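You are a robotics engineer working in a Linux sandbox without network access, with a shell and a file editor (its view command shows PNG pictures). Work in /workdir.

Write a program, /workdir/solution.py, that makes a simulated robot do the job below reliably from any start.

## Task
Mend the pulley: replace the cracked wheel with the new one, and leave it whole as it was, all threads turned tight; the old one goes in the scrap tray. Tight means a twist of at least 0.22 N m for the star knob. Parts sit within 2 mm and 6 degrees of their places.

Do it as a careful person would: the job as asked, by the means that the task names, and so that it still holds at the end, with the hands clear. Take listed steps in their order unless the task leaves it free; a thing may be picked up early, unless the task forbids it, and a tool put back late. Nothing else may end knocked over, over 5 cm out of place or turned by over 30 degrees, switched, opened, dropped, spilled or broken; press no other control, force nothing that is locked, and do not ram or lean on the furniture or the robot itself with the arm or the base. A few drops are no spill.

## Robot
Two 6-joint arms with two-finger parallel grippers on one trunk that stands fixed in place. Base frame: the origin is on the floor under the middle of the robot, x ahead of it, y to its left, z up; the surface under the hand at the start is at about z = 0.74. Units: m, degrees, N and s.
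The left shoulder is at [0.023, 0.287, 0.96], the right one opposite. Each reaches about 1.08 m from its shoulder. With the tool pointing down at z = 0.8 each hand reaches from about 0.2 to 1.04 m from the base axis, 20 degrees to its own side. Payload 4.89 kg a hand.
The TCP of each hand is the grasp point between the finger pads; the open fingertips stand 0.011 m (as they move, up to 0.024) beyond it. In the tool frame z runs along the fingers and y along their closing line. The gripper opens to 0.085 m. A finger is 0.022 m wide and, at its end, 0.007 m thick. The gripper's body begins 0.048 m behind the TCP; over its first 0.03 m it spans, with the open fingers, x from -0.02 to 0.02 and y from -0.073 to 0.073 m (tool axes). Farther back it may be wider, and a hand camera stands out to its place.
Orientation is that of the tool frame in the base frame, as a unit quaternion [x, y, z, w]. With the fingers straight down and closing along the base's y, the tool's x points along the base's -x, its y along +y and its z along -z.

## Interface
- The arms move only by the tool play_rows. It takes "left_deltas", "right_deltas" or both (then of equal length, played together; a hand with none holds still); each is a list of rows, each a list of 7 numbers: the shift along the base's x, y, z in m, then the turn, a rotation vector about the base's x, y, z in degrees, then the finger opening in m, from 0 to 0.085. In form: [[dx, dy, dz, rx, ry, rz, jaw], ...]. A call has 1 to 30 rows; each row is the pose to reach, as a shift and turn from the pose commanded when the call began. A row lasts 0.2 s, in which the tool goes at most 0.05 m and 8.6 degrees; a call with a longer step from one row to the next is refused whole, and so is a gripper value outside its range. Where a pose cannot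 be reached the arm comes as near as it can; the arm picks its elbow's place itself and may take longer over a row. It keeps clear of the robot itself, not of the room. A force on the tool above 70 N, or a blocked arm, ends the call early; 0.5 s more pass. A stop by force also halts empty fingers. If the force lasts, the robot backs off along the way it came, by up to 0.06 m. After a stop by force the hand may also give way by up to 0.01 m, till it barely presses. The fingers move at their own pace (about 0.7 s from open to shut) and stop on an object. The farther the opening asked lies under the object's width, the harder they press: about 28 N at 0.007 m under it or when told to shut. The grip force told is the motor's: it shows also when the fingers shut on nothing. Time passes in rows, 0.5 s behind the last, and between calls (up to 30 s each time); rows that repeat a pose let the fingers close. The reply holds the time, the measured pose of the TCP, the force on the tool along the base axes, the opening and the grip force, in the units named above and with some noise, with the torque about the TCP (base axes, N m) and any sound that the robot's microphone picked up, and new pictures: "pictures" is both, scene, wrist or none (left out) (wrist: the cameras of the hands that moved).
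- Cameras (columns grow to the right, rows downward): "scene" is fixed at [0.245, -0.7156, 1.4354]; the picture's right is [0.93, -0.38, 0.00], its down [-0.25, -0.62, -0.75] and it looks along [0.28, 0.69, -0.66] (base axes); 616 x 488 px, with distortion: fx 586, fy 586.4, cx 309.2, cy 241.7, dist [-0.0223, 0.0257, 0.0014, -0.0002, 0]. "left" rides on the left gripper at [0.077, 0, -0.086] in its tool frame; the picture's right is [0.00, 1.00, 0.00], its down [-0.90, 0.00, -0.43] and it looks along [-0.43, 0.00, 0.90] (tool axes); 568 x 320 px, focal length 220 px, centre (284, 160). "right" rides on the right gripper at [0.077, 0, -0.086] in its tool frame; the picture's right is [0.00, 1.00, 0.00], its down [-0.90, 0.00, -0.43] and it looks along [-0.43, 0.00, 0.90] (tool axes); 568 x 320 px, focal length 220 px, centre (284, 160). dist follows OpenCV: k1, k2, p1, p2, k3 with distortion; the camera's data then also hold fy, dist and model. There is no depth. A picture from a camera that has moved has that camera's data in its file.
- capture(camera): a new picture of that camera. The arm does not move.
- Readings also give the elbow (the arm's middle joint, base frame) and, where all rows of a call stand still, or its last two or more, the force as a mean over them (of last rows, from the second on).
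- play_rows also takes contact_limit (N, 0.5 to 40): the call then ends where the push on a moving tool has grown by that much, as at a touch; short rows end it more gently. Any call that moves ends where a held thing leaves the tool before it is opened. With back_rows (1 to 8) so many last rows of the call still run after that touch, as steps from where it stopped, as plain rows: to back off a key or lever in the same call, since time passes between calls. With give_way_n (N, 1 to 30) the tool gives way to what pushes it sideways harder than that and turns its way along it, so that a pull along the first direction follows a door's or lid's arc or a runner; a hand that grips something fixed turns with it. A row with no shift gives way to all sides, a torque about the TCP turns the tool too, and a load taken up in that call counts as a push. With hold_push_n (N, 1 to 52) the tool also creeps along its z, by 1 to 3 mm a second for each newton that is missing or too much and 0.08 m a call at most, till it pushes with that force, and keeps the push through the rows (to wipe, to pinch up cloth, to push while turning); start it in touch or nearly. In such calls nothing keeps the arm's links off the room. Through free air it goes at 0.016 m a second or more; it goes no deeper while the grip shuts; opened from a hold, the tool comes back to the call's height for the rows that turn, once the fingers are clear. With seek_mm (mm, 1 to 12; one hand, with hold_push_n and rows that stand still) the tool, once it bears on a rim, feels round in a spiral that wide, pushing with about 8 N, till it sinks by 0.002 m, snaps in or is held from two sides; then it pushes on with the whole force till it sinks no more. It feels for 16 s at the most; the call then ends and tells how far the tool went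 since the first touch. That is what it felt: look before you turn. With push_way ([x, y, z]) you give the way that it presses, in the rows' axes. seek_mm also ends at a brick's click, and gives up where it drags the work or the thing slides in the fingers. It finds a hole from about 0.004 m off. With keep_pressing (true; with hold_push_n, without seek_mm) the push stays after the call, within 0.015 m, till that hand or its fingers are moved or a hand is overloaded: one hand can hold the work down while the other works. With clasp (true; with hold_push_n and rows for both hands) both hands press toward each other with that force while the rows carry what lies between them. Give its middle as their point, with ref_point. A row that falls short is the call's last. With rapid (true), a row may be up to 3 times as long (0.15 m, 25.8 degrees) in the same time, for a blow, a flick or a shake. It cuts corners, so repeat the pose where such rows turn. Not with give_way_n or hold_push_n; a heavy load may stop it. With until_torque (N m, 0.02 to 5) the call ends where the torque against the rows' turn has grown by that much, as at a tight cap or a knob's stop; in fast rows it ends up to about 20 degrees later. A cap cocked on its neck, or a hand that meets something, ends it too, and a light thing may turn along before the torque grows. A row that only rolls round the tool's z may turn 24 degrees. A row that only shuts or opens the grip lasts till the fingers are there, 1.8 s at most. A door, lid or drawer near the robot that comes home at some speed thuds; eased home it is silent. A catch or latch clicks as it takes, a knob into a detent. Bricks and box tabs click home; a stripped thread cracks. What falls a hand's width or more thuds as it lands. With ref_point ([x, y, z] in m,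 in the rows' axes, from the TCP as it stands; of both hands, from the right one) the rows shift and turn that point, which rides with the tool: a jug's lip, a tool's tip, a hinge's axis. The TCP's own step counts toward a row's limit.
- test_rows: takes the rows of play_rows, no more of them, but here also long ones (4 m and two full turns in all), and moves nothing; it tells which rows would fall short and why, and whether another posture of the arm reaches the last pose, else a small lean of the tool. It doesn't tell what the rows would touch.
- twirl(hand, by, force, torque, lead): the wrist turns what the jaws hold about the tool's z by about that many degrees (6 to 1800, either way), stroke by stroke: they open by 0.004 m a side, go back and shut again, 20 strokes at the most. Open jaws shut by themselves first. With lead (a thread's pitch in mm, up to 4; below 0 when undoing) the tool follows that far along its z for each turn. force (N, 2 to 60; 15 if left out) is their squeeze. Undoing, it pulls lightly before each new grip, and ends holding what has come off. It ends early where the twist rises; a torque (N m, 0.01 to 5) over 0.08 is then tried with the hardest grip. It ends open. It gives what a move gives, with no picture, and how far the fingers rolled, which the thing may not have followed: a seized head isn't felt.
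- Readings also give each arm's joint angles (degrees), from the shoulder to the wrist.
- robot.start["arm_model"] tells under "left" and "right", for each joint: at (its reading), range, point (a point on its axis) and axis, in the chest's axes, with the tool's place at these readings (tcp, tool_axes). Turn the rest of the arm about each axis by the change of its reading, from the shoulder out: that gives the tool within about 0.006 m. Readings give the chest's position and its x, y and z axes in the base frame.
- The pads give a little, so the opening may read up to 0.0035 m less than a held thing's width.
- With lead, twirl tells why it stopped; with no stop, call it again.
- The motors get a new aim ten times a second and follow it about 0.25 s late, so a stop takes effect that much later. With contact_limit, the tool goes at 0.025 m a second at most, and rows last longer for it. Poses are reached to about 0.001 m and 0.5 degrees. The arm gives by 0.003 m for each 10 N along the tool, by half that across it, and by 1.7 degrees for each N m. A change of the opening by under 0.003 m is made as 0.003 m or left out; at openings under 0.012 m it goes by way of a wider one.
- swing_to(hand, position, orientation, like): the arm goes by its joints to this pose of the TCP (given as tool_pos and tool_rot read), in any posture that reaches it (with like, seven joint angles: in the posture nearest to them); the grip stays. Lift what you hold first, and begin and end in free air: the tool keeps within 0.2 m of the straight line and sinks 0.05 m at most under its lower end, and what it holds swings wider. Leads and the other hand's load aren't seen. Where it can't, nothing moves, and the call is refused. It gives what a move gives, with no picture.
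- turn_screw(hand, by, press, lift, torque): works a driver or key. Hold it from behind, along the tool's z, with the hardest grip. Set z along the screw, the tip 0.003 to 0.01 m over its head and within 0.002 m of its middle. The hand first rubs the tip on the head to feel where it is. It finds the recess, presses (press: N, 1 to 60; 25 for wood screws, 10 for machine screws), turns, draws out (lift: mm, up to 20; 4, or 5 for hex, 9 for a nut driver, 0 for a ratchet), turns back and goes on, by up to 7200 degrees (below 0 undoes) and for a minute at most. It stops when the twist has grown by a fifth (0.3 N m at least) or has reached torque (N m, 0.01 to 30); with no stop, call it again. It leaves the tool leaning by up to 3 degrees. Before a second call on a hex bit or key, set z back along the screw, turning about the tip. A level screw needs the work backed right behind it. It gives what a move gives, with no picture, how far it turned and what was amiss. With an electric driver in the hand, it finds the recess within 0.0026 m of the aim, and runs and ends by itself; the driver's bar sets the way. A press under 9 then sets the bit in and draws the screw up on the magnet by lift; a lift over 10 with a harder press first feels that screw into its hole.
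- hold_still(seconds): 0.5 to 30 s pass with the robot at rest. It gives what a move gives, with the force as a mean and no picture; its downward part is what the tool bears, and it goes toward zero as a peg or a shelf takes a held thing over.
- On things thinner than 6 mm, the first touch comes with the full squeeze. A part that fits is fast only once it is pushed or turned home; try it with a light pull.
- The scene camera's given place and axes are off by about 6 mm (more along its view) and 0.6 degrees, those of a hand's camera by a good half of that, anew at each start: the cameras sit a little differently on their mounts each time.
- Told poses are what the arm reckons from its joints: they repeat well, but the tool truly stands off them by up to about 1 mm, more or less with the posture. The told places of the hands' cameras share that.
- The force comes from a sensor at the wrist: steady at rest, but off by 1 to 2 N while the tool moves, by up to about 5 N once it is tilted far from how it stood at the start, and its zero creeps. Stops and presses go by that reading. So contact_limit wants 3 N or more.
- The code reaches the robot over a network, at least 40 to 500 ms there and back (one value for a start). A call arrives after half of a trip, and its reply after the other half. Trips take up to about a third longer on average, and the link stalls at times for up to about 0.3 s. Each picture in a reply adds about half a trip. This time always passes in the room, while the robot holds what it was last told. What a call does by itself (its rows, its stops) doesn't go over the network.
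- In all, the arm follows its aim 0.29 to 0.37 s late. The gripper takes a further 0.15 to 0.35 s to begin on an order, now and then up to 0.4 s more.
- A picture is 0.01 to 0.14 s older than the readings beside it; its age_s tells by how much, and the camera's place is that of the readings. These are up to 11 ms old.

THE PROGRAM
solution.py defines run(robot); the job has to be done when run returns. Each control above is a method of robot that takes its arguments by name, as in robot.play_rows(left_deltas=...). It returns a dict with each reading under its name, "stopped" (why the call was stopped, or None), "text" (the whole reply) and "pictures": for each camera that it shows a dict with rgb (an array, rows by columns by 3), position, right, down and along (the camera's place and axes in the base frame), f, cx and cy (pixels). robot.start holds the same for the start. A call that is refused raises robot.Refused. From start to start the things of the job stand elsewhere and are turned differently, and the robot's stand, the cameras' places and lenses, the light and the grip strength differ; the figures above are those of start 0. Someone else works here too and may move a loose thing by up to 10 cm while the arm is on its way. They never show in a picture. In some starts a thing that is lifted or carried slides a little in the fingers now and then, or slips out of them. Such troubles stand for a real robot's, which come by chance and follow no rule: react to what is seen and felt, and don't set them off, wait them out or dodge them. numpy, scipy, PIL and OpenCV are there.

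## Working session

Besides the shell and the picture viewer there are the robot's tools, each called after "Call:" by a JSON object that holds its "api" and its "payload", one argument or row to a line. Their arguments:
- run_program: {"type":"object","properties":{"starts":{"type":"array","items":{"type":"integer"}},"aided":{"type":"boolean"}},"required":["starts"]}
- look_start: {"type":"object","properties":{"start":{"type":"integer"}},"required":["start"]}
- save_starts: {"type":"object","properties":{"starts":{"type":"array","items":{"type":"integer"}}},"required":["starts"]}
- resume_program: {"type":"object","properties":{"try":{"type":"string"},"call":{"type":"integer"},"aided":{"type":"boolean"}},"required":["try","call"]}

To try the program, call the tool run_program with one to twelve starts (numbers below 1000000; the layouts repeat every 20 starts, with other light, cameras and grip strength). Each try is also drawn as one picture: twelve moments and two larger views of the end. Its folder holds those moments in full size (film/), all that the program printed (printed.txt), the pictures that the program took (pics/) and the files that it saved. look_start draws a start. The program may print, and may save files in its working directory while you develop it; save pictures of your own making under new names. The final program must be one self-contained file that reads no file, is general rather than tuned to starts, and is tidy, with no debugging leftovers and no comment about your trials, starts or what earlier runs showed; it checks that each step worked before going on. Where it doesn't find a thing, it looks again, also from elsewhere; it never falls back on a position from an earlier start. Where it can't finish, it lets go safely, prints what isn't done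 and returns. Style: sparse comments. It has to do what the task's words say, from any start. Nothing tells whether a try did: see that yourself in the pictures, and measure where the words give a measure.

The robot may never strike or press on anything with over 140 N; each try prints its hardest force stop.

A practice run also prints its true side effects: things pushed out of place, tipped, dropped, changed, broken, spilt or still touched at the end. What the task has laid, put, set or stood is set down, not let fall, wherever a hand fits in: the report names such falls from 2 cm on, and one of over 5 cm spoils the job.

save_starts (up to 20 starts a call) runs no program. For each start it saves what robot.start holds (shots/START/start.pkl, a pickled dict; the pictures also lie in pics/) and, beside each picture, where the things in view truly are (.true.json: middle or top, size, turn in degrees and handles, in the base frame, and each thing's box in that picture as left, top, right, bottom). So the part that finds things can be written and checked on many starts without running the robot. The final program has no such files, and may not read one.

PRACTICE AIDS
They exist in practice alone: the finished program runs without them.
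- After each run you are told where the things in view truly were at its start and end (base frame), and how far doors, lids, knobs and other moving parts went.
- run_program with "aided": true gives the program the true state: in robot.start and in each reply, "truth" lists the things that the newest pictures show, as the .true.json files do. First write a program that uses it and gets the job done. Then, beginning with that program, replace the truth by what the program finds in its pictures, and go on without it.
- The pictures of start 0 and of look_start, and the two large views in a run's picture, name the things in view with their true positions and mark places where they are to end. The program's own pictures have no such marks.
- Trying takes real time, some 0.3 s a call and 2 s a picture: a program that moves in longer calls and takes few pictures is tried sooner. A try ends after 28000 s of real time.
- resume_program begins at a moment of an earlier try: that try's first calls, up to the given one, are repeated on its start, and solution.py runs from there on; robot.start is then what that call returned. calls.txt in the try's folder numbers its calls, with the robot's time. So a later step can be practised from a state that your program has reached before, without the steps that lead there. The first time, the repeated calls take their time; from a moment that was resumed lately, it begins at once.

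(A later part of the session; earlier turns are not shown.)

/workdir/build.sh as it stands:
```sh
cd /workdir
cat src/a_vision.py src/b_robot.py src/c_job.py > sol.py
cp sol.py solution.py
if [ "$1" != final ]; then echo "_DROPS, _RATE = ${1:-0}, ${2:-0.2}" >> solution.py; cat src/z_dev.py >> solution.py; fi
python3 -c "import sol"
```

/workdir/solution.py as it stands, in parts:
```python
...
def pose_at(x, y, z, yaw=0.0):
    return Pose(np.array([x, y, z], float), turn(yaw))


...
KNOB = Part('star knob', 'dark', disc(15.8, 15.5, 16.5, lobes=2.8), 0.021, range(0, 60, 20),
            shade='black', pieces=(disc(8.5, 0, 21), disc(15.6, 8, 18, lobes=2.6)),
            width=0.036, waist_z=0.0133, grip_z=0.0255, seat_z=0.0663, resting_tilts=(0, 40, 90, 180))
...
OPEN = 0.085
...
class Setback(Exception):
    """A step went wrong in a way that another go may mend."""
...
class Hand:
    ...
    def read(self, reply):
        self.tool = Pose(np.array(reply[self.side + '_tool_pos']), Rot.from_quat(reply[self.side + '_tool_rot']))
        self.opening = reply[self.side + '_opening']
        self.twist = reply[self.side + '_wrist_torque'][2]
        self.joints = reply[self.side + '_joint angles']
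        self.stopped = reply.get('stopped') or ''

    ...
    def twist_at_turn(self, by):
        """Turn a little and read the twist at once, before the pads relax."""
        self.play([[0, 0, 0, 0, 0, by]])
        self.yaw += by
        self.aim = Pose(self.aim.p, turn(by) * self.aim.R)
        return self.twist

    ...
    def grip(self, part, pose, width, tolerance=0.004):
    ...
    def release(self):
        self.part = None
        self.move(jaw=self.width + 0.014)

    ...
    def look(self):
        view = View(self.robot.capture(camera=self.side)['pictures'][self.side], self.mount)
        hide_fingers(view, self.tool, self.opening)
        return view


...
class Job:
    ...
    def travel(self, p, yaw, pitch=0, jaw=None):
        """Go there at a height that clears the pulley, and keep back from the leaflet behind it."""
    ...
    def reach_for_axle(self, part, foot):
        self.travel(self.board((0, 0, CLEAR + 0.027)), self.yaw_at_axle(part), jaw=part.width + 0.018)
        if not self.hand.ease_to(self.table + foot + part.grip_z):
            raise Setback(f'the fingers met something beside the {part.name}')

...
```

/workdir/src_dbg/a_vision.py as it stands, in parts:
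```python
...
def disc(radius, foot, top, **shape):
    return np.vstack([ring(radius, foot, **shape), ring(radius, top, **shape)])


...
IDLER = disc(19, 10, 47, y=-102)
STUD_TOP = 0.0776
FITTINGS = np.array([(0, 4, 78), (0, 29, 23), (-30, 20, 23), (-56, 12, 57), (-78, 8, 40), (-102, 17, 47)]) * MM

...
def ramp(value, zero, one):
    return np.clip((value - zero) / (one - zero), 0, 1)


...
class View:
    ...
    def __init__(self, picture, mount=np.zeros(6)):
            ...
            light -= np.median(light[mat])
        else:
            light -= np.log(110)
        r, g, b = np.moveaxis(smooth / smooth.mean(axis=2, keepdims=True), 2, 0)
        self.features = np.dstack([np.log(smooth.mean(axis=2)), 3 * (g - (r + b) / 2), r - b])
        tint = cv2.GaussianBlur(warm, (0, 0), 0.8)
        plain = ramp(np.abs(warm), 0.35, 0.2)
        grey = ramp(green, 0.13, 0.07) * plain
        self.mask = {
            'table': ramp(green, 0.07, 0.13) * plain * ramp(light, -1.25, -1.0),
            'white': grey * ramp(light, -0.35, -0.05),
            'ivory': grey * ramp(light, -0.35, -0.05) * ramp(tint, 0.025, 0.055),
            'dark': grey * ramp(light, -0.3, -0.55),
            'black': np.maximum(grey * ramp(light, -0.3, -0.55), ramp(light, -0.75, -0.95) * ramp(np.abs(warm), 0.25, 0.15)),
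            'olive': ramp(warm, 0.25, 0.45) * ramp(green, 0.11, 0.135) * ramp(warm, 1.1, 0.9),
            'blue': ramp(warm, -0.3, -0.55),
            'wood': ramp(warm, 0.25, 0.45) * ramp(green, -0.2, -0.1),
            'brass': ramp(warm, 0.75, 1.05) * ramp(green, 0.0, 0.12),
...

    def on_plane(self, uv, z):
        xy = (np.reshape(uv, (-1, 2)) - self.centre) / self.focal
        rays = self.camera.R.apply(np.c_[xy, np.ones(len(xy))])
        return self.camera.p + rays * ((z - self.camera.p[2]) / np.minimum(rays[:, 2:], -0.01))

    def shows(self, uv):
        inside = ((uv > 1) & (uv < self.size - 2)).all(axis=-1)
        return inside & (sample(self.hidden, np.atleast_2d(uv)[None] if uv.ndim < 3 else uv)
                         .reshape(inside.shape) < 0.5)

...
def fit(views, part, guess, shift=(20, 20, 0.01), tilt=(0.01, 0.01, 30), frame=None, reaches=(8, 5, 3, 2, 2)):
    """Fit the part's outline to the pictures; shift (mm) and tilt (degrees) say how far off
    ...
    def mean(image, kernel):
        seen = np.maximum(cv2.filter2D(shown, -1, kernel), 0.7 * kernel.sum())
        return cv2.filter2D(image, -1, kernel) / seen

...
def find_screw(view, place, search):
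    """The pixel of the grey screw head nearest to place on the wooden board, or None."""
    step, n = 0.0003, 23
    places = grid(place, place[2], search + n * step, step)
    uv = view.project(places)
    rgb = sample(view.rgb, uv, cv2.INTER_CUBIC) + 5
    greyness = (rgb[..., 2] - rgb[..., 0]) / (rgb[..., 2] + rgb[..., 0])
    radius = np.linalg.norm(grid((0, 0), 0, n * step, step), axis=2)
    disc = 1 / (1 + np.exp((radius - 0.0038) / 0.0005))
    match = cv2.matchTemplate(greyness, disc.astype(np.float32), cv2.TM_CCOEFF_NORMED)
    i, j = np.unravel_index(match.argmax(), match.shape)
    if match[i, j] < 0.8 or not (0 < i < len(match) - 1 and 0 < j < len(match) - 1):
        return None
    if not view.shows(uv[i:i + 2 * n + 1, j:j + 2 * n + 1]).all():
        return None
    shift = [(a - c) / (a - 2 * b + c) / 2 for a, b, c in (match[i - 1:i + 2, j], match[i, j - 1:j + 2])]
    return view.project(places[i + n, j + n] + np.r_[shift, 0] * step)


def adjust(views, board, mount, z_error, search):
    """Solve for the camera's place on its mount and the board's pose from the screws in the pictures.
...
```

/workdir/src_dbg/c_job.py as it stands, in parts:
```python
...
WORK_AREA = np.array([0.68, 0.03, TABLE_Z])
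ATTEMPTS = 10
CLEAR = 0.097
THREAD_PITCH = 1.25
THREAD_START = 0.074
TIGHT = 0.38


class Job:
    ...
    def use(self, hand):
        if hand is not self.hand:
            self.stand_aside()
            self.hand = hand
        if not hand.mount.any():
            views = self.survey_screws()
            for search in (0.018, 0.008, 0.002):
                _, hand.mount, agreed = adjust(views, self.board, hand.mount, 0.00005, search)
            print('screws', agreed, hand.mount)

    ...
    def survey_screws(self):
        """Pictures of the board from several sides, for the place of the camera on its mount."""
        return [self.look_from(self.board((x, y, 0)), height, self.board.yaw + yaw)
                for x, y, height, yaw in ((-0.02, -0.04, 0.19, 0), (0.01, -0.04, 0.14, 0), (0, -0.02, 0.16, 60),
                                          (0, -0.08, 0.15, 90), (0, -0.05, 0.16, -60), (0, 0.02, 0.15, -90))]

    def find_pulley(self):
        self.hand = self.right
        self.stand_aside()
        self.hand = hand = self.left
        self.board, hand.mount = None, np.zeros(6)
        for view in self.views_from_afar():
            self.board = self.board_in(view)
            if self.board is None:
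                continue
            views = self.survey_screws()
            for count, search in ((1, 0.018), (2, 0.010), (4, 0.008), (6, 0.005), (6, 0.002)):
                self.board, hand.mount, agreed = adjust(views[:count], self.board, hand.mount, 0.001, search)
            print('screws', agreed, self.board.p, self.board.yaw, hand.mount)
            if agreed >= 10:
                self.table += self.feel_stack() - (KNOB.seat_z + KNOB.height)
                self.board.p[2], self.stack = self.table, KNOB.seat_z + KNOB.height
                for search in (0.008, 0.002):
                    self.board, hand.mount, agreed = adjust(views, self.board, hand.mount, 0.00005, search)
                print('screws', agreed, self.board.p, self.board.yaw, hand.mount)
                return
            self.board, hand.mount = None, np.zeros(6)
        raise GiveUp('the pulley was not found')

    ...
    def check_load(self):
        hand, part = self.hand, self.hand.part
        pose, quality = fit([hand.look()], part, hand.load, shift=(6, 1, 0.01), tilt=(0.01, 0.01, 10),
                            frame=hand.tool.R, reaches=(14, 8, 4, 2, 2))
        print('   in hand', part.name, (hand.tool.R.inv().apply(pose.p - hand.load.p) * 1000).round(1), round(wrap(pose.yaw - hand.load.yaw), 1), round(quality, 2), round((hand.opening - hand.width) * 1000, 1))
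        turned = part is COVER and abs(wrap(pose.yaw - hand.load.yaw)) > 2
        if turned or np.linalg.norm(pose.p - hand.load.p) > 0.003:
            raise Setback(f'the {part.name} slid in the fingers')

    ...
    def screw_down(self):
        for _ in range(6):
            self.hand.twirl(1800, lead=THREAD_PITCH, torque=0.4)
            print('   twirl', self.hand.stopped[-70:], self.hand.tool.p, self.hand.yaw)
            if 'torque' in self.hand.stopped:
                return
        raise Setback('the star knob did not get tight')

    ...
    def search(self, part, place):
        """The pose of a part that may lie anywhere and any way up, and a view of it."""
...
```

```bash
cd /workdir; python3 - <<'E'
import glob,re,collections
L=[];R=[];Q=collections.defaultdict(list)
for d in sorted(glob.glob('runs/0[12]*/notes.txt')):
    for l in open(d):
        m=re.match(r'\[\d+\] screws (\d+) (.*)',l)
        if m: (R if m[2].count('[')==1 else L).append(int(m[1]))
        m=re.search(r'in hand (.*?) \[.*\] (\S+) (\S+) (\S+)',l)
        if m: Q[m[1]].append(float(m[3]))
print(sorted(L)); print(sorted(R))
for k,v in Q.items(): print(k,sorted(v)[:8],len(v))
E
grep -n "print(" src/c_job.py | cut -c1-110; awk 'length>120' sol.py | cut -c1-140
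```

```text
[18, 18, 18, 18, 18, 18, 18, 18, 18, 18, 18, 18, 18, 18, 18, 18, 18, 18, 18, 18, 18, 18, 18, 18, 18, 18, 18, 19, 19, 19, 19, 19, 19, 19, 19, 19, 19, 19, 19, 19, 19, 19, 19, 19, 19, 19, 19, 19, 19, 19, 19, 19, 19, 19, 19, 19, 19, 19, 19, 19, 19, 19, 19, 19, 19, 19, 19, 19, 19, 19, 19, 19, 19, 19, 19, 19, 19, 19, 19, 19, 19, 19, 19, 20, 20, 20, 20, 20, 20, 20, 20, 20, 20, 20, 20, 20, 20, 20, 20, 20, 20, 20, 20, 20, 20, 20, 20, 20, 20, 20, 20, 20, 20, 20, 20, 20, 20, 20, 20, 20, 20, 20, 20, 20, 20, 20, 20, 20, 20, 20, 20, 20, 20, 20, 20, 20, 21, 21, 21, 21, 21, 21, 21, 21, 21, 21, 21, 21, 21, 21, 21, 21, 21, 21, 21, 21]
[22, 22, 22, 22, 23, 23, 23, 23, 23, 23, 23, 23, 23, 23, 23, 23, 23, 23, 23, 24, 24, 24, 24, 24, 24, 24, 24, 24, 24]
new wheel [0.66, 0.67, 0.67, 0.68, 0.68, 0.69, 0.69, 0.69] 48
spacer [0.92, 1.0, 1.0, 1.0, 1.0, 1.0, 1.0, 1.0] 45
cover [0.73, 0.79, 0.81, 0.83, 0.84, 0.86, 0.88, 0.89] 47
star knob [0.45, 0.48, 0.5, 0.6, 0.64, 0.64, 0.65, 0.67] 22
77:            print('screws', agreed, hand.mount)
116:            print('screws', agreed, self.board.p, self.board.yaw, hand.mount)
122:                print('screws', agreed, self.board.p, self.board.yaw, hand.mount)
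135:            print('stack', round(self.stack * 1000, 1))
147:            print('   cover', ((pose.p - seat.p) * 1000).round(1), round(wrap(pose.yaw - seat.yaw), 1), ro
184:        print('   in hand', part.name, (hand.tool.R.inv().apply(pose.p - hand.load.p) * 1000).round(1), ro
199:            print('   above seat', round((hand.tool.p[2] - rest) * 1000, 1), hand.stopped[-50:])
202:                print('   seek', round((hand.tool.p[2] - rest) * 1000, 1), hand.stopped[-90:])
214:            print('   twirl', self.hand.stopped[-70:], self.hand.tool.p, self.hand.yaw)
227:            print('   see', part.name, pose.p.round(4), round(pose.yaw), round(quality, 2), round(around, 
260:            print('   near', part.name, pose.p.round(4), round(pose.yaw, 1), round(quality, 2), 'yaw', han
322:        shape = footprint(room, step, 0.012, 0.18)
352:        print('   set down', part.name, place.round(3), round((hand.tool.p[2] - p[2]) * 1000, 1))
391:                print('   fallen', part.name, hint.round(3), pose(UP * part.waist_z).round(4), pose.axis.r
419:        print('   put right', round(yaw), round(righting), first, second, self.yard.round(3))
465:        print('   tray', ((pose.p - tray.p) * 1000).round(1), round(wrap(pose.yaw - tray.yaw)), round(qual
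490:            print('   tight', np.round(twists, 2), hand.yaw)
512:                print(f'Trying again: {setback}')
539:        print('The pulley is mended and the cracked wheel is in the scrap tray.')
542:        print(f'Not finished, as {reason}. Still to do: ' + '; '.join(step[0] for step in job.steps) + '.'
            'black': np.maximum(grey * ramp(light, -0.3, -0.55), ramp(light, -0.75, -0.95) * ramp(np.abs(warm), 0.25, 0.15)),
            print('   cover', ((pose.p - seat.p) * 1000).round(1), round(wrap(pose.yaw - seat.yaw), 1), round(quality, 2))
        print('   in hand', part.name, (hand.tool.R.inv().apply(pose.p - hand.load.p) * 1000).round(1), round(wrap(pose.yaw - hand.load.yaw)
                print('   fallen', part.name, hint.round(3), pose(UP * part.waist_z).round(4), pose.axis.round(2), round(pose.yaw), round(qu
```

```bash
cd /workdir; python3 - <<'E'
import re
p='src/c_job.py'; s=open(p).read()
keep=('Trying again','The pulley is mended','Not finished')
s=''.join(l for l in s.splitlines(True) if not (l.lstrip().startswith('print(') and not any(k in l for k in keep)))
def sub(a,b):
    global s
    assert s.count(a)==1,(a,s.count(a)); s=s.replace(a,b)
sub("""            views = self.survey_screws()
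            for search in (0.018, 0.008, 0.002):
                _, hand.mount, agreed = adjust(views, self.board, hand.mount, 0.00005, search)
""","""            views, mount = self.survey_screws(), hand.mount
            for search in (0.018, 0.008, 0.002):
                _, mount, agreed = adjust(views, self.board, mount, 0.00005, search)
            if agreed < LEAST_SIGHTINGS:
                raise Setback(f'the {hand.side} camera did not make out the screws of the board')
            hand.mount = mount
""")
sub("if agreed >= 10:","if agreed >= LEAST_SIGHTINGS:")
sub("self.board, hand.mount, agreed = adjust(views, self.board, hand.mount, 0.00005, search)","self.board, hand.mount, _ = adjust(views, self.board, hand.mount, 0.00005, search)")
sub("ATTEMPTS = 10\n","ATTEMPTS = 10\nLEAST_SIGHTINGS = 10\n")
sub("""        pose, quality = fit([hand.look()], part, hand.load, shift=(6, 1, 0.01), tilt=(0.01, 0.01, 10),
                            frame=hand.tool.R, reaches=(14, 8, 4, 2, 2))""","""        pose, _ = fit([hand.look()], part, hand.load, shift=(6, 1, 0.01), tilt=(0.01, 0.01, 10),
                      frame=hand.tool.R, reaches=(14, 8, 4, 2, 2))""")
sub("""        for _ in range(6):
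            twists = [hand.twist_at_turn(-3) - idle for _ in range(3)]
            tight = np.mean(twists) > TIGHT
            if tight:
                break
""","""        twists = (np.mean([hand.twist_at_turn(-3) for _ in range(3)]) - idle for _ in range(6))
        tight = any(twist > TIGHT for twist in twists)
""")
sub("TIGHT = 0.38\n","TIGHT = 0.38  # N m: the 0.22 asked for, and a margin for the jitter of the reading\n")
open(p,'w').write(s)
p='src/a_vision.py'; s=open(p).read()
sub("STUD_TOP = 0.0776\n","")
sub("FITTINGS = ","# What stands on the board, as upright cylinders: y, radius, top.\nFITTINGS = ")
sub("""        self.mask = {
""","""        pitch_dark = ramp(light, -0.75, -0.95) * ramp(np.abs(warm), 0.25, 0.15)
        self.mask = {
""")
sub("ramp(light, -0.75, -0.95) * ramp(np.abs(warm), 0.25, 0.15)),","pitch_dark),")
sub("    disc = 1 / (1 + np.exp((radius - 0.0038) / 0.0005))\n    match = cv2.matchTemplate(greyness, disc.astype","    head = 1 / (1 + np.exp((radius - 0.0038) / 0.0005))\n    match = cv2.matchTemplate(greyness, head.astype")
open(p,'w').write(s)
E
grep -n STUD_TOP src/*.py; sh build.sh final; awk 'length>120' solution.py; python3 -m pyflakes solution.py 2>&1 | head; grep -n "#" solution.py; grep -n "print(" solution.py | grep -v footprint; wc -l solution.py
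python3 - <<'E'
import ast,re
src=open('/workdir/solution.py').read(); t=ast.parse(src)
names=[n.name for n in ast.walk(t) if isinstance(n,(ast.FunctionDef,ast.ClassDef))]+[x.id for n in t.body if isinstance(n,ast.Assign) for x in n.targets]+[a.asname or a.name for n in t.body if isinstance(n,(ast.Import,ast.ImportFrom)) for a in n.names]
print([n for n in names if len(re.findall(r'\b'+n+r'\b',src))<2])
for f in ast.walk(t):
    if isinstance(f,ast.FunctionDef):
        st={n.id for n in ast.walk(f) if isinstance(n,ast.Name) and isinstance(n.ctx,ast.Store)}|{a.arg for a in f.args.args}
        ld={n.id for n in ast.walk(f) if isinstance(n,ast.Name) and isinstance(n.ctx,ast.Load)}
        u=st-ld-{'_','self'}
        if u: print(f.name,u)
at={n.attr for n in ast.walk(t) if isinstance(n,ast.Attribute) and isinstance(n.ctx,ast.Store)}-{n.attr for n in ast.walk(t) if isinstance(n,ast.Attribute) and isinstance(n.ctx,ast.Load)}
print(at)
E
```

```text
python3.13: No module named pyflakes
57:# ---------------------------------------------------------------- the things
108:# The board's frame has its origin on the table under the axle; the pin lies along -y.
114:# What stands on the board, as upright cylinders: y, radius, top.
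118:# ------------------------------------------------------------------ pictures
398:        # The brass insert shows only in the knob's foot.
452:# --------------------------------------------------------------------- hands
619:# ----------------------------------------------------------------------- job
628:TIGHT = 0.38  # N m: the 0.22 asked for, and a margin for the jitter of the reading
647:    # -- getting about
702:    # -- the pulley
817:        # A knob that resists a light pull has caught the thread, though it slid in the fingers.
830:    # -- loose things
966:    # -- parts that fell
1020:        # The left hand tips from side to side; reaching across, its wrist would come too near the table.
1050:    # -- the steps
1113:                print(f'Trying again: {setback}')
1140:        print('The pulley is mended and the cracked wheel is in the scrap tray.')
1143:        print(f'Not finished, as {reason}. Still to do: ' + '; '.join(step[0] for step in job.steps) + '.')
1143 solution.py
['run', '__call__', '__mul__', 'on_plane']
set()
```

```bash
cd /workdir; python3 - <<'E'
p='src/a_vision.py'; s=open(p).read()
a=s.index("    def on_plane("); b=s.index("    def shows(")
s=s[:a]+s[b:]
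open(p,'w').write(s)
E
sh build.sh final; cp solution.py final_v1.py; tail -30 solution.py
```

```text
                self.stack = None
                if isinstance(setback, Astray):
                    astray = setback
        raise GiveUp('too many tries went wrong')

    def work(self):
        while self.steps:
            self.persist(*self.steps[0][1:])
            del self.steps[0]

    def break_off(self):
        """Lay down what the hand still holds, on a free place if there is one, and move it away."""
        with suppress(Setback, GiveUp):
            self.empty_hand()
        with suppress(Setback):
            if self.hand.part:
                self.hand.ease_to(self.table)
                self.hand.release()
        with suppress(Setback):
            self.stand_aside()


def run(robot):
    job = Job(robot)
    try:
        job.work()
        print('The pulley is mended and the cracked wheel is in the scrap tray.')
    except GiveUp as reason:
        job.break_off()
        print(f'Not finished, as {reason}. Still to do: ' + '; '.join(step[0] for step in job.steps) + '.')
```

Call:
{"api": "run_program", "payload": {
  "starts": [212,213,214,215,216,217,218,219,220,221,222,223]
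}}

```text
start 212: the program ran to its end; ended at 749 s after 193 calls; force stops 0; side effects: none; picture: runs/029_start212/film.png
truly, at the start (base frame, m): new wheel middle [0.721, 0.093, 0.748], turned -165.0 degrees; pulley cover middle [0.636, 0.089, 0.798], turned -90.0 degrees; star knob middle [0.636, 0.11, 0.817], turned -90.0 degrees; cracked wheel middle [0.636, 0.11, 0.774], turned -90.0 degrees; scrap top [0.705, -0.131, 0.744], turned -55.0 degrees; scrap tray middle [0.705, -0.131, 0.755], turned -55.0 degrees; leaflet middle [0.943, 0.167, 0.873], turned -86.0 degrees
truly, at the end (base frame, m): new wheel middle [0.636, 0.11, 0.774], turned -76.0 degrees; pulley cover middle [0.636, 0.09, 0.798], turned -90.0 degrees; star knob middle [0.636, 0.11, 0.817], turned -110.0 degrees; cracked wheel middle [0.705, -0.131, 0.752], turned -137.0 degrees; scrap top [0.705, -0.131, 0.744], turned -55.0 degrees
The pulley is mended and the cracked wheel is in the scrap tray.

start 213: the program ran to its end; ended at 867 s after 232 calls; force stops 0; side effects: none; picture: runs/029_start213/film.png
truly, at the start (base frame, m): new wheel middle [0.731, 0.177, 0.748], turned 137.0 degrees; pulley cover middle [0.736, -0.011, 0.798], turned -90.0 degrees; star knob middle [0.736, 0.01, 0.817], turned -90.0 degrees; cracked wheel middle [0.736, 0.01, 0.774], turned -90.0 degrees; scrap top [0.694, -0.275, 0.744], turned -112.0 degrees; scrap tray middle [0.694, -0.275, 0.755], turned -112.0 degrees
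truly, at the end (base frame, m): new wheel middle [0.736, 0.01, 0.774], turned -133.0 degrees; pulley cover middle [0.736, -0.011, 0.798], turned -90.0 degrees; star knob middle [0.736, 0.01, 0.817], turned -109.0 degrees; cracked wheel middle [0.695, -0.277, 0.752], turned 159.0 degrees; scrap top [0.694, -0.275, 0.744], turned -112.0 degrees
The pulley is mended and the cracked wheel is in the scrap tray.

start 214: the program ran to its end; ended at 788 s after 239 calls; force stops 0; side effects: none; picture: runs/029_start214/film.png
truly, at the start (base frame, m): new wheel middle [0.678, 0.338, 0.748], turned -140.0 degrees; pulley cover middle [0.786, 0.089, 0.798], turned -90.0 degrees; star knob middle [0.786, 0.11, 0.817], turned -90.0 degrees; cracked wheel middle [0.786, 0.11, 0.774], turned -90.0 degrees; scrap top [0.732, -0.196, 0.744], turned -67.0 degrees; scrap tray middle [0.732, -0.196, 0.755], turned -67.0 degrees
truly, at the end (base frame, m): new wheel middle [0.786, 0.11, 0.774], turned -51.0 degrees; pulley cover middle [0.786, 0.089, 0.798], turned -90.0 degrees; star knob middle [0.786, 0.11, 0.817], turned -112.0 degrees; cracked wheel middle [0.732, -0.196, 0.752], turned -156.0 degrees; scrap top [0.732, -0.196, 0.744], turned -67.0 degrees
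The pulley is mended and the cracked wheel is in the scrap tray.

start 215: the program ran to its end; ended at 782 s after 195 calls; force stops 0; side effects: none; picture: runs/029_start215/film.png
truly, at the start (base frame, m): new wheel middle [0.833, 0.269, 0.748], turned -74.0 degrees; pulley cover middle [0.786, 0.139, 0.798], turned -90.0 degrees; star knob middle [0.786, 0.16, 0.817], turned -90.0 degrees; cracked wheel middle [0.786, 0.16, 0.774], turned -90.0 degrees; scrap top [0.745, -0.088, 0.744], turned -103.0 degrees; scrap tray middle [0.745, -0.088, 0.755], turned -103.0 degrees
truly, at the end (base frame, m): new wheel middle [0.786, 0.16, 0.774], turned -13.0 degrees; pulley cover middle [0.786, 0.139, 0.798], turned -90.0 degrees; star knob middle [0.786, 0.16, 0.817], turned -112.0 degrees; cracked wheel middle [0.744, -0.089, 0.752], turned 166.0 degrees; scrap top [0.745, -0.088, 0.744], turned -103.0 degrees
The pulley is mended and the cracked wheel is in the scrap tray.

start 216: the program ran to its end; ended at 900 s after 271 calls; force stops 0; side effects: none; picture: runs/029_start216/film.png
truly, at the start (base frame, m): new wheel middle [0.795, 0.345, 0.748], turned -98.0 degrees; pulley cover middle [0.736, 0.089, 0.798], turned -90.0 degrees; star knob middle [0.736, 0.11, 0.817], turned -90.0 degrees; cracked wheel middle [0.736, 0.11, 0.774], turned -90.0 degrees; scrap top [0.703, -0.157, 0.744], turned -107.0 degrees; scrap tray middle [0.703, -0.157, 0.755], turned -107.0 degrees
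truly, at the end (base frame, m): new wheel middle [0.736, 0.11, 0.774], turned -9.0 degrees; pulley cover middle [0.736, 0.09, 0.798], turned -90.0 degrees; star knob middle [0.736, 0.11, 0.817], turned -106.0 degrees; cracked wheel middle [0.703, -0.158, 0.752], turned 163.0 degrees; scrap top [0.703, -0.157, 0.744], turned -107.0 degrees
Trying again: the cover slipped out of the fingers
Trying again: the cover slid in the fingers
Trying again: the cover slipped out of the fingers
The pulley is mended and the cracked wheel is in the scrap tray.

start 217: the program ran to its end; ended at 809 s after 229 calls; force stops 0; side effects: none; picture: runs/029_start217/film.png
truly, at the start (base frame, m): new wheel middle [0.672, 0.188, 0.748], turned 70.0 degrees; pulley cover middle [0.686, 0.039, 0.798], turned -90.0 degrees; star knob middle [0.686, 0.06, 0.817], turned -90.0 degrees; cracked wheel middle [0.686, 0.06, 0.774], turned -90.0 degrees; scrap top [0.705, -0.226, 0.744], turned -69.0 degrees; scrap tray middle [0.705, -0.226, 0.755], turned -69.0 degrees
truly, at the end (base frame, m): new wheel middle [0.686, 0.06, 0.774], turned 161.0 degrees; pulley cover middle [0.686, 0.04, 0.798], turned -90.0 degrees; star knob middle [0.686, 0.06, 0.817], turned -113.0 degrees; cracked wheel middle [0.704, -0.225, 0.752], turned -159.0 degrees; scrap top [0.705, -0.226, 0.744], turned -69.0 degrees
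The pulley is mended and the cracked wheel is in the scrap tray.

start 218: the program ran to its end; ended at 816 s after 238 calls; force stops 0; side effects: none; picture: runs/029_start218/film.png
truly, at the start (base frame, m): new wheel middle [0.804, 0.105, 0.748], turned 67.0 degrees; pulley cover middle [0.786, -0.061, 0.798], turned -90.0 degrees; star knob middle [0.786, -0.04, 0.817], turned -90.0 degrees; cracked wheel middle [0.786, -0.04, 0.774], turned -90.0 degrees; scrap top [0.669, -0.299, 0.744], turned -92.0 degrees; scrap tray middle [0.669, -0.299, 0.755], turned -92.0 degrees
truly, at the end (base frame, m): new wheel middle [0.786, -0.041, 0.774], turned 156.0 degrees; pulley cover middle [0.786, -0.061, 0.798], turned -90.0 degrees; star knob middle [0.786, -0.04, 0.817], turned -111.0 degrees; cracked wheel middle [0.67, -0.301, 0.752], turned 179.0 degrees; scrap top [0.669, -0.299, 0.744], turned -92.0 degrees
The pulley is mended and the cracked wheel is in the scrap tray.

start 219: the program ran to its end; ended at 779 s after 233 calls; force stops 0; side effects: none; picture: runs/029_start219/film.png
truly, at the start (base frame, m): new wheel middle [0.563, 0.205, 0.748], turned 136.0 degrees; pulley cover middle [0.636, -0.061, 0.798], turned -90.0 degrees; star knob middle [0.636, -0.04, 0.817], turned -90.0 degrees; cracked wheel middle [0.636, -0.04, 0.774], turned -90.0 degrees; scrap top [0.564, -0.328, 0.744], turned -108.0 degrees; scrap tray middle [0.564, -0.328, 0.755], turned -108.0 degrees
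truly, at the end (base frame, m): new wheel middle [0.636, -0.04, 0.774], turned -134.0 degrees; pulley cover middle [0.636, -0.06, 0.798], turned -90.0 degrees; star knob middle [0.636, -0.04, 0.817], turned -113.0 degrees; cracked wheel middle [0.565, -0.329, 0.752], turned 162.0 degrees; scrap top [0.564, -0.328, 0.744], turned -108.0 degrees
The pulley is mended and the cracked wheel is in the scrap tray.

start 220: the program ran to its end; ended at 771 s after 198 calls; force stops 0; side effects: none; picture: runs/029_start220/film.png
truly, at the start (base frame, m): new wheel middle [0.515, 0.157, 0.748], turned 61.0 degrees; pulley cover middle [0.636, -0.011, 0.798], turned -90.0 degrees; star knob middle [0.636, 0.01, 0.817], turned -90.0 degrees; cracked wheel middle [0.636, 0.01, 0.774], turned -90.0 degrees; scrap top [0.556, -0.292, 0.744], turned -69.0 degrees; scrap tray middle [0.556, -0.292, 0.755], turned -69.0 degrees; leaflet middle [0.837, 0.041, 0.873], turned -92.0 degrees
truly, at the end (base frame, m): new wheel middle [0.636, 0.01, 0.774], turned 151.0 degrees; pulley cover middle [0.636, -0.011, 0.798], turned -90.0 degrees; star knob middle [0.636, 0.01, 0.817], turned -111.0 degrees; cracked wheel middle [0.556, -0.292, 0.752], turned -159.0 degrees; scrap top [0.556, -0.292, 0.744], turned -69.0 degrees
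The pulley is mended and the cracked wheel is in the scrap tray.

start 221: the program ran to its end; ended at 764 s after 203 calls; force stops 0; side effects: none; picture: runs/029_start221/film.png
truly, at the start (base frame, m): new wheel middle [0.743, 0.231, 0.748], turned -33.0 degrees; pulley cover middle [0.636, -0.01, 0.798], turned -90.0 degrees; star knob middle [0.636, 0.01, 0.817], turned -90.0 degrees; cracked wheel middle [0.636, 0.01, 0.774], turned -90.0 degrees; scrap top [0.605, -0.282, 0.744], turned -104.0 degrees; scrap tray middle [0.605, -0.282, 0.755], turned -104.0 degrees; leaflet middle [0.88, -0.121, 0.873], turned -97.0 degrees
truly, at the end (base frame, m): new wheel middle [0.636, 0.01, 0.774], turned 58.0 degrees; pulley cover middle [0.636, -0.01, 0.798], turned -90.0 degrees; star knob middle [0.636, 0.01, 0.817], turned -111.0 degrees; cracked wheel middle [0.605, -0.282, 0.752], turned 166.0 degrees; scrap top [0.605, -0.282, 0.744], turned -104.0 degrees
The pulley is mended and the cracked wheel is in the scrap tray.

start 222: the program ran to its end; ended at 902 s after 241 calls; force stops 0; side effects: none; picture: runs/029_start222/film.png
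truly, at the start (base frame, m): new wheel middle [0.737, 0.168, 0.748], turned -62.0 degrees; pulley cover middle [0.736, -0.061, 0.798], turned -90.0 degrees; star knob middle [0.736, -0.04, 0.817], turned -90.0 degrees; cracked wheel middle [0.736, -0.04, 0.774], turned -90.0 degrees; scrap top [0.823, -0.327, 0.744], turned -90.0 degrees; scrap tray middle [0.823, -0.327, 0.755], turned -90.0 degrees
truly, at the end (base frame, m): new wheel middle [0.736, -0.04, 0.774], turned 28.0 degrees; pulley cover middle [0.736, -0.061, 0.798], turned -90.0 degrees; star knob middle [0.736, -0.04, 0.817], turned -121.0 degrees; cracked wheel middle [0.823, -0.327, 0.752], turned -180.0 degrees; scrap top [0.824, -0.327, 0.744], turned -90.0 degrees
The pulley is mended and the cracked wheel is in the scrap tray.

start 223: the program ran to its end; ended at 770 s after 218 calls; force stops 0; side effects: none; picture: runs/029_start223/film.png
truly, at the start (base frame, m): new wheel middle [0.749, 0.369, 0.748], turned -141.0 degrees; pulley cover middle [0.786, 0.089, 0.798], turned -90.0 degrees; star knob middle [0.786, 0.11, 0.817], turned -90.0 degrees; cracked wheel middle [0.786, 0.11, 0.774], turned -90.0 degrees; scrap top [0.754, -0.118, 0.744], turned -97.0 degrees; scrap tray middle [0.754, -0.118, 0.755], turned -97.0 degrees
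truly, at the end (base frame, m): new wheel middle [0.786, 0.109, 0.774], turned -51.0 degrees; pulley cover middle [0.786, 0.089, 0.798], turned -90.0 degrees; star knob middle [0.786, 0.11, 0.817], turned -112.0 degrees; cracked wheel middle [0.755, -0.119, 0.752], turned 174.0 degrees; scrap top [0.754, -0.118, 0.744], turned -97.0 degrees
Trying again: the cover slipped out of the fingers
The pulley is mended and the cracked wheel is in the scrap tray.
```

View /workdir/runs/029_start216/film.png

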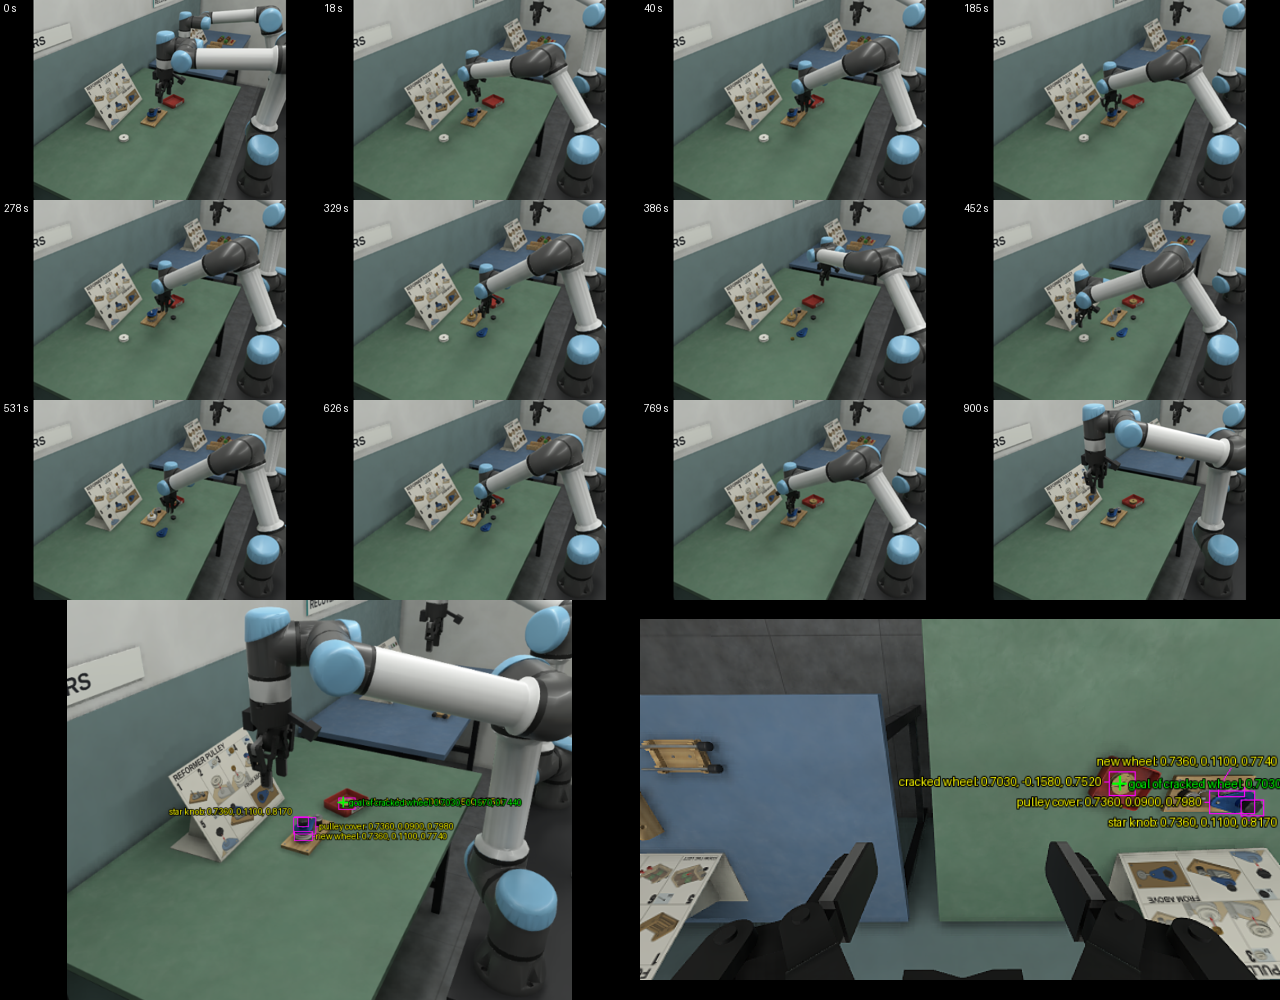

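Call:
{"api": "run_program", "payload": {
  "starts": [3044,3045,3046,3047,3048,3049,3050,3051,3056,3061,3063,3078]
}}

```text
start 3044: the program ran to its end; ended at 754 s after 226 calls; force stops 0; side effects: none; picture: runs/030_start3044/film.png
truly, at the start (base frame, m): new wheel middle [0.57, 0.244, 0.748], turned 86.0 degrees; pulley cover middle [0.636, 0.039, 0.798], turned -90.0 degrees; star knob middle [0.636, 0.06, 0.817], turned -90.0 degrees; cracked wheel middle [0.636, 0.06, 0.774], turned -90.0 degrees; scrap top [0.552, -0.232, 0.744], turned -64.0 degrees; scrap tray middle [0.552, -0.232, 0.755], turned -64.0 degrees; leaflet middle [0.875, 0.111, 0.873], turned -78.0 degrees
truly, at the end (base frame, m): new wheel middle [0.636, 0.06, 0.774], turned 176.0 degrees; pulley cover middle [0.636, 0.039, 0.798], turned -90.0 degrees; star knob middle [0.636, 0.06, 0.817], turned -120.0 degrees; cracked wheel middle [0.551, -0.231, 0.752], turned -146.0 degrees; scrap top [0.552, -0.232, 0.744], turned -64.0 degrees
Trying again: the spacer slipped out of the fingers
The pulley is mended and the cracked wheel is in the scrap tray.

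start 3045: the program ran to its end; ended at 1015 s after 329 calls; force stops 0; side effects: none; picture: runs/030_start3045/film.png
truly, at the start (base frame, m): new wheel middle [0.844, 0.174, 0.748], turned 17.0 degrees; pulley cover middle [0.786, 0.039, 0.798], turned -90.0 degrees; star knob middle [0.786, 0.06, 0.817], turned -90.0 degrees; cracked wheel middle [0.786, 0.06, 0.774], turned -90.0 degrees; scrap top [0.88, -0.219, 0.744], turned -110.0 degrees
truly, at the end (base frame, m): new wheel middle [0.786, 0.059, 0.774], turned 107.0 degrees; pulley cover middle [0.787, 0.039, 0.798], turned -90.0 degrees; star knob middle [0.786, 0.06, 0.817], turned -127.0 degrees; cracked wheel middle [0.881, -0.22, 0.752], turned -165.0 degrees; scrap top [0.88, -0.219, 0.744], turned -110.0 degrees
Trying again: the star knob slipped out of the fingers
Trying again: the star knob slipped out of the fingers
Trying again: the cracked wheel slipped out of the fingers
The pulley is mended and the cracked wheel is in the scrap tray.

start 3046: the program ran to its end; ended at 879 s after 232 calls; force stops 0; side effects: none; picture: runs/030_start3046/film.png
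truly, at the start (base frame, m): new wheel middle [0.637, 0.357, 0.748], turned 135.0 degrees; pulley cover middle [0.786, 0.139, 0.798], turned -90.0 degrees; star knob middle [0.786, 0.16, 0.817], turned -90.0 degrees; cracked wheel middle [0.786, 0.16, 0.774], turned -90.0 degrees; scrap top [0.79, -0.119, 0.744], turned -74.0 degrees; scrap tray middle [0.79, -0.119, 0.755], turned -74.0 degrees
truly, at the end (base frame, m): new wheel middle [0.787, 0.16, 0.774], turned -135.0 degrees; pulley cover middle [0.786, 0.14, 0.798], turned -90.0 degrees; star knob middle [0.786, 0.16, 0.817], turned 69.0 degrees; cracked wheel middle [0.79, -0.117, 0.752], turned -163.0 degrees; scrap top [0.79, -0.119, 0.744], turned -74.0 degrees
The pulley is mended and the cracked wheel is in the scrap tray.

start 3047: the program ran to its end; ended at 703 s after 195 calls; force stops 0; side effects: none; picture: runs/030_start3047/film.png
truly, at the start (base frame, m): new wheel middle [0.614, 0.194, 0.748], turned -78.0 degrees; pulley cover middle [0.686, 0.039, 0.798], turned -90.0 degrees; star knob middle [0.686, 0.06, 0.817], turned -90.0 degrees; cracked wheel middle [0.686, 0.06, 0.774], turned -90.0 degrees; scrap top [0.621, -0.165, 0.744], turned -92.0 degrees; scrap tray middle [0.621, -0.165, 0.755], turned -92.0 degrees
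truly, at the end (base frame, m): new wheel middle [0.686, 0.06, 0.774], turned 12.0 degrees; pulley cover middle [0.686, 0.039, 0.798], turned -90.0 degrees; star knob middle [0.686, 0.06, 0.817], turned -122.0 degrees; cracked wheel middle [0.622, -0.165, 0.752], turned 178.0 degrees; scrap top [0.622, -0.165, 0.744], turned -92.0 degrees
The pulley is mended and the cracked wheel is in the scrap tray.

start 3048: the program ran to its end; ended at 1162 s after 343 calls; force stops 0; side effects: none; picture: runs/030_start3048/film.png
truly, at the start (base frame, m): new wheel middle [0.782, 0.215, 0.748], turned 16.0 degrees; pulley cover middle [0.786, 0.039, 0.798], turned -90.0 degrees; star knob middle [0.786, 0.06, 0.817], turned -90.0 degrees; cracked wheel middle [0.786, 0.06, 0.774], turned -90.0 degrees; scrap top [0.808, -0.248, 0.744], turned -112.0 degrees
truly, at the end (base frame, m): new wheel middle [0.786, 0.06, 0.774], turned 105.0 degrees; pulley cover middle [0.786, 0.04, 0.798], turned -90.0 degrees; star knob middle [0.786, 0.06, 0.817], turned -119.0 degrees; cracked wheel middle [0.808, -0.249, 0.752], turned 165.0 degrees; scrap top [0.808, -0.248, 0.744], turned -112.0 degrees
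Trying again: the new wheel did not go down on the axle
Trying again: the new wheel slid in the fingers
Trying again: the new wheel slid in the fingers
Trying again: the new wheel slipped out of the fingers
The pulley is mended and the cracked wheel is in the scrap tray.

start 3049: the program ran to its end; ended at 740 s after 212 calls; force stops 0; side effects: none; picture: runs/030_start3049/film.png
truly, at the start (base frame, m): new wheel middle [0.716, 0.03, 0.748], turned -153.0 degrees; pulley cover middle [0.636, 0.039, 0.798], turned -90.0 degrees; star knob middle [0.636, 0.06, 0.817], turned -90.0 degrees; cracked wheel middle [0.636, 0.06, 0.774], turned -90.0 degrees; scrap top [0.527, -0.223, 0.744], turned -76.0 degrees; scrap tray middle [0.527, -0.223, 0.755], turned -76.0 degrees; leaflet middle [0.906, -0.024, 0.873], turned -78.0 degrees
truly, at the end (base frame, m): new wheel middle [0.636, 0.059, 0.774], turned -62.0 degrees; pulley cover middle [0.636, 0.039, 0.798], turned -90.0 degrees; star knob middle [0.636, 0.06, 0.817], turned -121.0 degrees; cracked wheel middle [0.527, -0.223, 0.752], turned -166.0 degrees; scrap top [0.527, -0.223, 0.744], turned -76.0 degrees
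The pulley is mended and the cracked wheel is in the scrap tray.

start 3050: the program ran to its end; ended at 807 s after 235 calls; force stops 0; side effects: none; picture: runs/030_start3050/film.png
truly, at the start (base frame, m): new wheel middle [0.737, 0.163, 0.748], turned -108.0 degrees; pulley cover middle [0.736, -0.011, 0.798], turned -90.0 degrees; star knob middle [0.736, 0.01, 0.817], turned -90.0 degrees; cracked wheel middle [0.736, 0.01, 0.774], turned -90.0 degrees; scrap top [0.715, -0.31, 0.744], turned -113.0 degrees; scrap tray middle [0.715, -0.31, 0.755], turned -113.0 degrees
truly, at the end (base frame, m): new wheel middle [0.736, 0.01, 0.774], turned -18.0 degrees; pulley cover middle [0.736, -0.011, 0.798], turned -90.0 degrees; star knob middle [0.736, 0.01, 0.817], turned -113.0 degrees; cracked wheel middle [0.715, -0.311, 0.752], turned 158.0 degrees; scrap top [0.715, -0.31, 0.744], turned -113.0 degrees
The pulley is mended and the cracked wheel is in the scrap tray.

start 3051: the program ran to its end; ended at 823 s after 257 calls; force stops 0; side effects: none; picture: runs/030_start3051/film.png
truly, at the start (base frame, m): new wheel middle [0.733, 0.366, 0.748], turned 111.0 degrees; pulley cover middle [0.736, 0.089, 0.798], turned -90.0 degrees; star knob middle [0.736, 0.11, 0.817], turned -90.0 degrees; cracked wheel middle [0.736, 0.11, 0.774], turned -90.0 degrees; scrap top [0.737, -0.173, 0.744], turned -82.0 degrees; scrap tray middle [0.737, -0.173, 0.755], turned -82.0 degrees
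truly, at the end (base frame, m): new wheel middle [0.736, 0.11, 0.774], turned -58.0 degrees; pulley cover middle [0.736, 0.09, 0.798], turned -90.0 degrees; star knob middle [0.736, 0.11, 0.817], turned -114.0 degrees; cracked wheel middle [0.737, -0.173, 0.752], turned -172.0 degrees; scrap top [0.737, -0.173, 0.744], turned -82.0 degrees
Trying again: the new wheel slipped out of the fingers
Trying again: the new wheel slipped out of the fingers
The pulley is mended and the cracked wheel is in the scrap tray.

start 3056: the program ran to its end; ended at 726 s after 193 calls; force stops 0; side effects: none; picture: runs/030_start3056/film.png
truly, at the start (base frame, m): new wheel middle [0.795, 0.345, 0.748], turned -98.0 degrees; pulley cover middle [0.736, 0.089, 0.798], turned -90.0 degrees; star knob middle [0.736, 0.11, 0.817], turned -90.0 degrees; cracked wheel middle [0.736, 0.11, 0.774], turned -90.0 degrees; scrap top [0.703, -0.157, 0.744], turned -107.0 degrees; scrap tray middle [0.703, -0.157, 0.755], turned -107.0 degrees
truly, at the end (base frame, m): new wheel middle [0.736, 0.11, 0.774], turned -9.0 degrees; pulley cover middle [0.736, 0.089, 0.798], turned -90.0 degrees; star knob middle [0.736, 0.11, 0.817], turned -133.0 degrees; cracked wheel middle [0.703, -0.157, 0.752], turned 163.0 degrees; scrap top [0.703, -0.157, 0.744], turned -107.0 degrees
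The pulley is mended and the cracked wheel is in the scrap tray.

start 3061: the program ran to its end; ended at 879 s after 232 calls; force stops 0; side effects: none; picture: runs/030_start3061/film.png
truly, at the start (base frame, m): new wheel middle [0.743, 0.23, 0.748], turned -33.0 degrees; pulley cover middle [0.636, -0.011, 0.798], turned -90.0 degrees; star knob middle [0.636, 0.01, 0.817], turned -90.0 degrees; cracked wheel middle [0.636, 0.01, 0.774], turned -90.0 degrees; scrap top [0.605, -0.282, 0.744], turned -104.0 degrees; scrap tray middle [0.605, -0.282, 0.755], turned -104.0 degrees; leaflet middle [0.88, -0.122, 0.873], turned -97.0 degrees
truly, at the end (base frame, m): new wheel middle [0.636, 0.009, 0.774], turned 57.0 degrees; pulley cover middle [0.636, -0.01, 0.798], turned -90.0 degrees; star knob middle [0.636, 0.01, 0.817], turned -121.0 degrees; cracked wheel middle [0.606, -0.283, 0.752], turned 172.0 degrees; scrap top [0.605, -0.282, 0.744], turned -104.0 degrees
Trying again: the spacer slipped out of the fingers
The pulley is mended and the cracked wheel is in the scrap tray.

start 3063: the program ran to its end; ended at 730 s after 196 calls; force stops 0; side effects: none; picture: runs/030_start3063/film.png
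truly, at the start (base frame, m): new wheel middle [0.749, 0.369, 0.748], turned -141.0 degrees; pulley cover middle [0.786, 0.089, 0.798], turned -90.0 degrees; star knob middle [0.786, 0.11, 0.817], turned -90.0 degrees; cracked wheel middle [0.786, 0.11, 0.774], turned -90.0 degrees; scrap top [0.754, -0.118, 0.744], turned -97.0 degrees; scrap tray middle [0.754, -0.118, 0.755], turned -97.0 degrees
truly, at the end (base frame, m): new wheel middle [0.786, 0.11, 0.774], turned -51.0 degrees; pulley cover middle [0.786, 0.089, 0.798], turned -90.0 degrees; star knob middle [0.786, 0.11, 0.817], turned -107.0 degrees; cracked wheel middle [0.754, -0.12, 0.752], turned 173.0 degrees; scrap top [0.754, -0.118, 0.744], turned -97.0 degrees
The pulley is mended and the cracked wheel is in the scrap tray.

start 3078: the program ran to its end; ended at 825 s after 239 calls; force stops 0; side effects: none; picture: runs/030_start3078/film.png
truly, at the start (base frame, m): new wheel middle [0.804, 0.105, 0.748], turned 67.0 degrees; pulley cover middle [0.786, -0.061, 0.798], turned -90.0 degrees; star knob middle [0.786, -0.04, 0.817], turned -90.0 degrees; cracked wheel middle [0.786, -0.04, 0.774], turned -90.0 degrees; scrap top [0.669, -0.299, 0.744], turned -92.0 degrees; scrap tray middle [0.669, -0.299, 0.755], turned -92.0 degrees
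truly, at the end (base frame, m): new wheel middle [0.786, -0.04, 0.774], turned 156.0 degrees; pulley cover middle [0.786, -0.061, 0.798], turned -90.0 degrees; star knob middle [0.786, -0.04, 0.817], turned -120.0 degrees; cracked wheel middle [0.67, -0.3, 0.752], turned 178.0 degrees; scrap top [0.669, -0.299, 0.744], turned -92.0 degrees
The pulley is mended and the cracked wheel is in the scrap tray.
```

```bash
cd /workdir; cmp solution.py final_v1.py && cat >> solution.py <<'E'


def run(robot):
    job = Job(robot)
    hand = job.hand
    job.travel(np.array([0.70, 0.13, 1.0]), 0, jaw=OPEN)
    knob = [t for t in robot.capture(camera='left')['truth'] if 'knob' in t['name']][0]
    job.board = pose_at(*knob['centre'][:2], 0.74)
    job.reach_for_axle(KNOB, KNOB.seat_z)
    idle = hand.twist
    hand.grip(KNOB, job.board * pose_at(0, 0, KNOB.seat_z), KNOB.width)
    print('knob yaw', knob['yaw'])
    for _ in range(7):
        twists = [round(hand.twist_at_turn(3) - idle, 2) for _ in range(3)]
        print(twists, round(np.mean(twists), 2), [t['yaw'] for t in robot.capture(camera='left')['truth'] if 'knob' in t['name']])
    hand.release()
E
```

```text
(no output)
```

Call:
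{"api": "resume_program", "payload": {
  "try": "030_start3063",
  "call": 196,
  "aided": true
}}

```text
start 3063: the program ran to its end; ended at 766 s after 36 calls; force stops 0; side effects: none; picture: runs/031_start3063/film.png
truly, at the start (base frame, m): new wheel middle [0.749, 0.369, 0.748], turned -141.0 degrees; pulley cover middle [0.786, 0.089, 0.798], turned -90.0 degrees; star knob middle [0.786, 0.11, 0.817], turned -90.0 degrees; cracked wheel middle [0.786, 0.11, 0.774], turned -90.0 degrees; scrap top [0.754, -0.118, 0.744], turned -97.0 degrees; scrap tray middle [0.754, -0.118, 0.755], turned -97.0 degrees
truly, at the end (base frame, m): new wheel middle [0.786, 0.11, 0.774], turned -51.0 degrees; pulley cover middle [0.786, 0.089, 0.799], turned -90.0 degrees; star knob middle [0.786, 0.11, 0.817], turned -44.0 degrees; cracked wheel middle [0.754, -0.12, 0.752], turned 173.0 degrees; scrap top [0.754, -0.118, 0.744], turned -97.0 degrees; scrap tray middle [0.754, -0.118, 0.755], turned -97.0 degrees; leaflet middle [1.1, 0.012, 0.873], turned -94.0 degrees
knob yaw -107.0
[-0.2, -0.33, -0.28] -0.27 [-98.0]
[-0.18, -0.18, -0.15] -0.17 [-89.0]
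[-0.13, -0.03, -0.07] -0.08 [-80.0]
[-0.07, -0.07, -0.06] -0.07 [-71.0]
[-0.05, -0.06, -0.05] -0.05 [-62.0]
[-0.06, -0.06, -0.05] -0.06 [-53.0]
[-0.06, -0.05, -0.06] -0.06 [-44.0]
```

Call:
{"api": "resume_program", "payload": {
  "try": "030_start3046",
  "call": 232,
  "aided": true
}}

```text
start 3046: the program ran to its end; ended at 919 s after 36 calls; force stops 0; side effects: none; picture: runs/032_start3046/film.png
truly, at the start (base frame, m): new wheel middle [0.637, 0.357, 0.748], turned 135.0 degrees; pulley cover middle [0.786, 0.139, 0.798], turned -90.0 degrees; star knob middle [0.786, 0.16, 0.817], turned -90.0 degrees; cracked wheel middle [0.786, 0.16, 0.774], turned -90.0 degrees; scrap top [0.79, -0.119, 0.744], turned -74.0 degrees; scrap tray middle [0.79, -0.119, 0.755], turned -74.0 degrees
truly, at the end (base frame, m): new wheel middle [0.787, 0.16, 0.774], turned -135.0 degrees; pulley cover middle [0.786, 0.14, 0.798], turned -90.0 degrees; star knob middle [0.786, 0.16, 0.817], turned 107.0 degrees; cracked wheel middle [0.79, -0.117, 0.752], turned -163.0 degrees; scrap top [0.79, -0.119, 0.744], turned -74.0 degrees; scrap tray middle [0.79, -0.119, 0.755], turned -74.0 degrees; leaflet middle [1.076, 0.06, 0.873], turned -71.0 degrees
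knob yaw 69.0
[-0.55, -0.48, -0.46] -0.5 [70.0]
[-0.37, -0.31, -0.26] -0.31 [71.0]
[-0.2, -0.25, -0.5] -0.32 [72.0]
[-0.42, -0.43, -0.38] -0.41 [80.0]
[-0.33, -0.29, -0.25] -0.29 [89.0]
[-0.17, -0.16, -0.11] -0.15 [98.0]
[-0.1, -0.08, -0.08] -0.09 [107.0]
```

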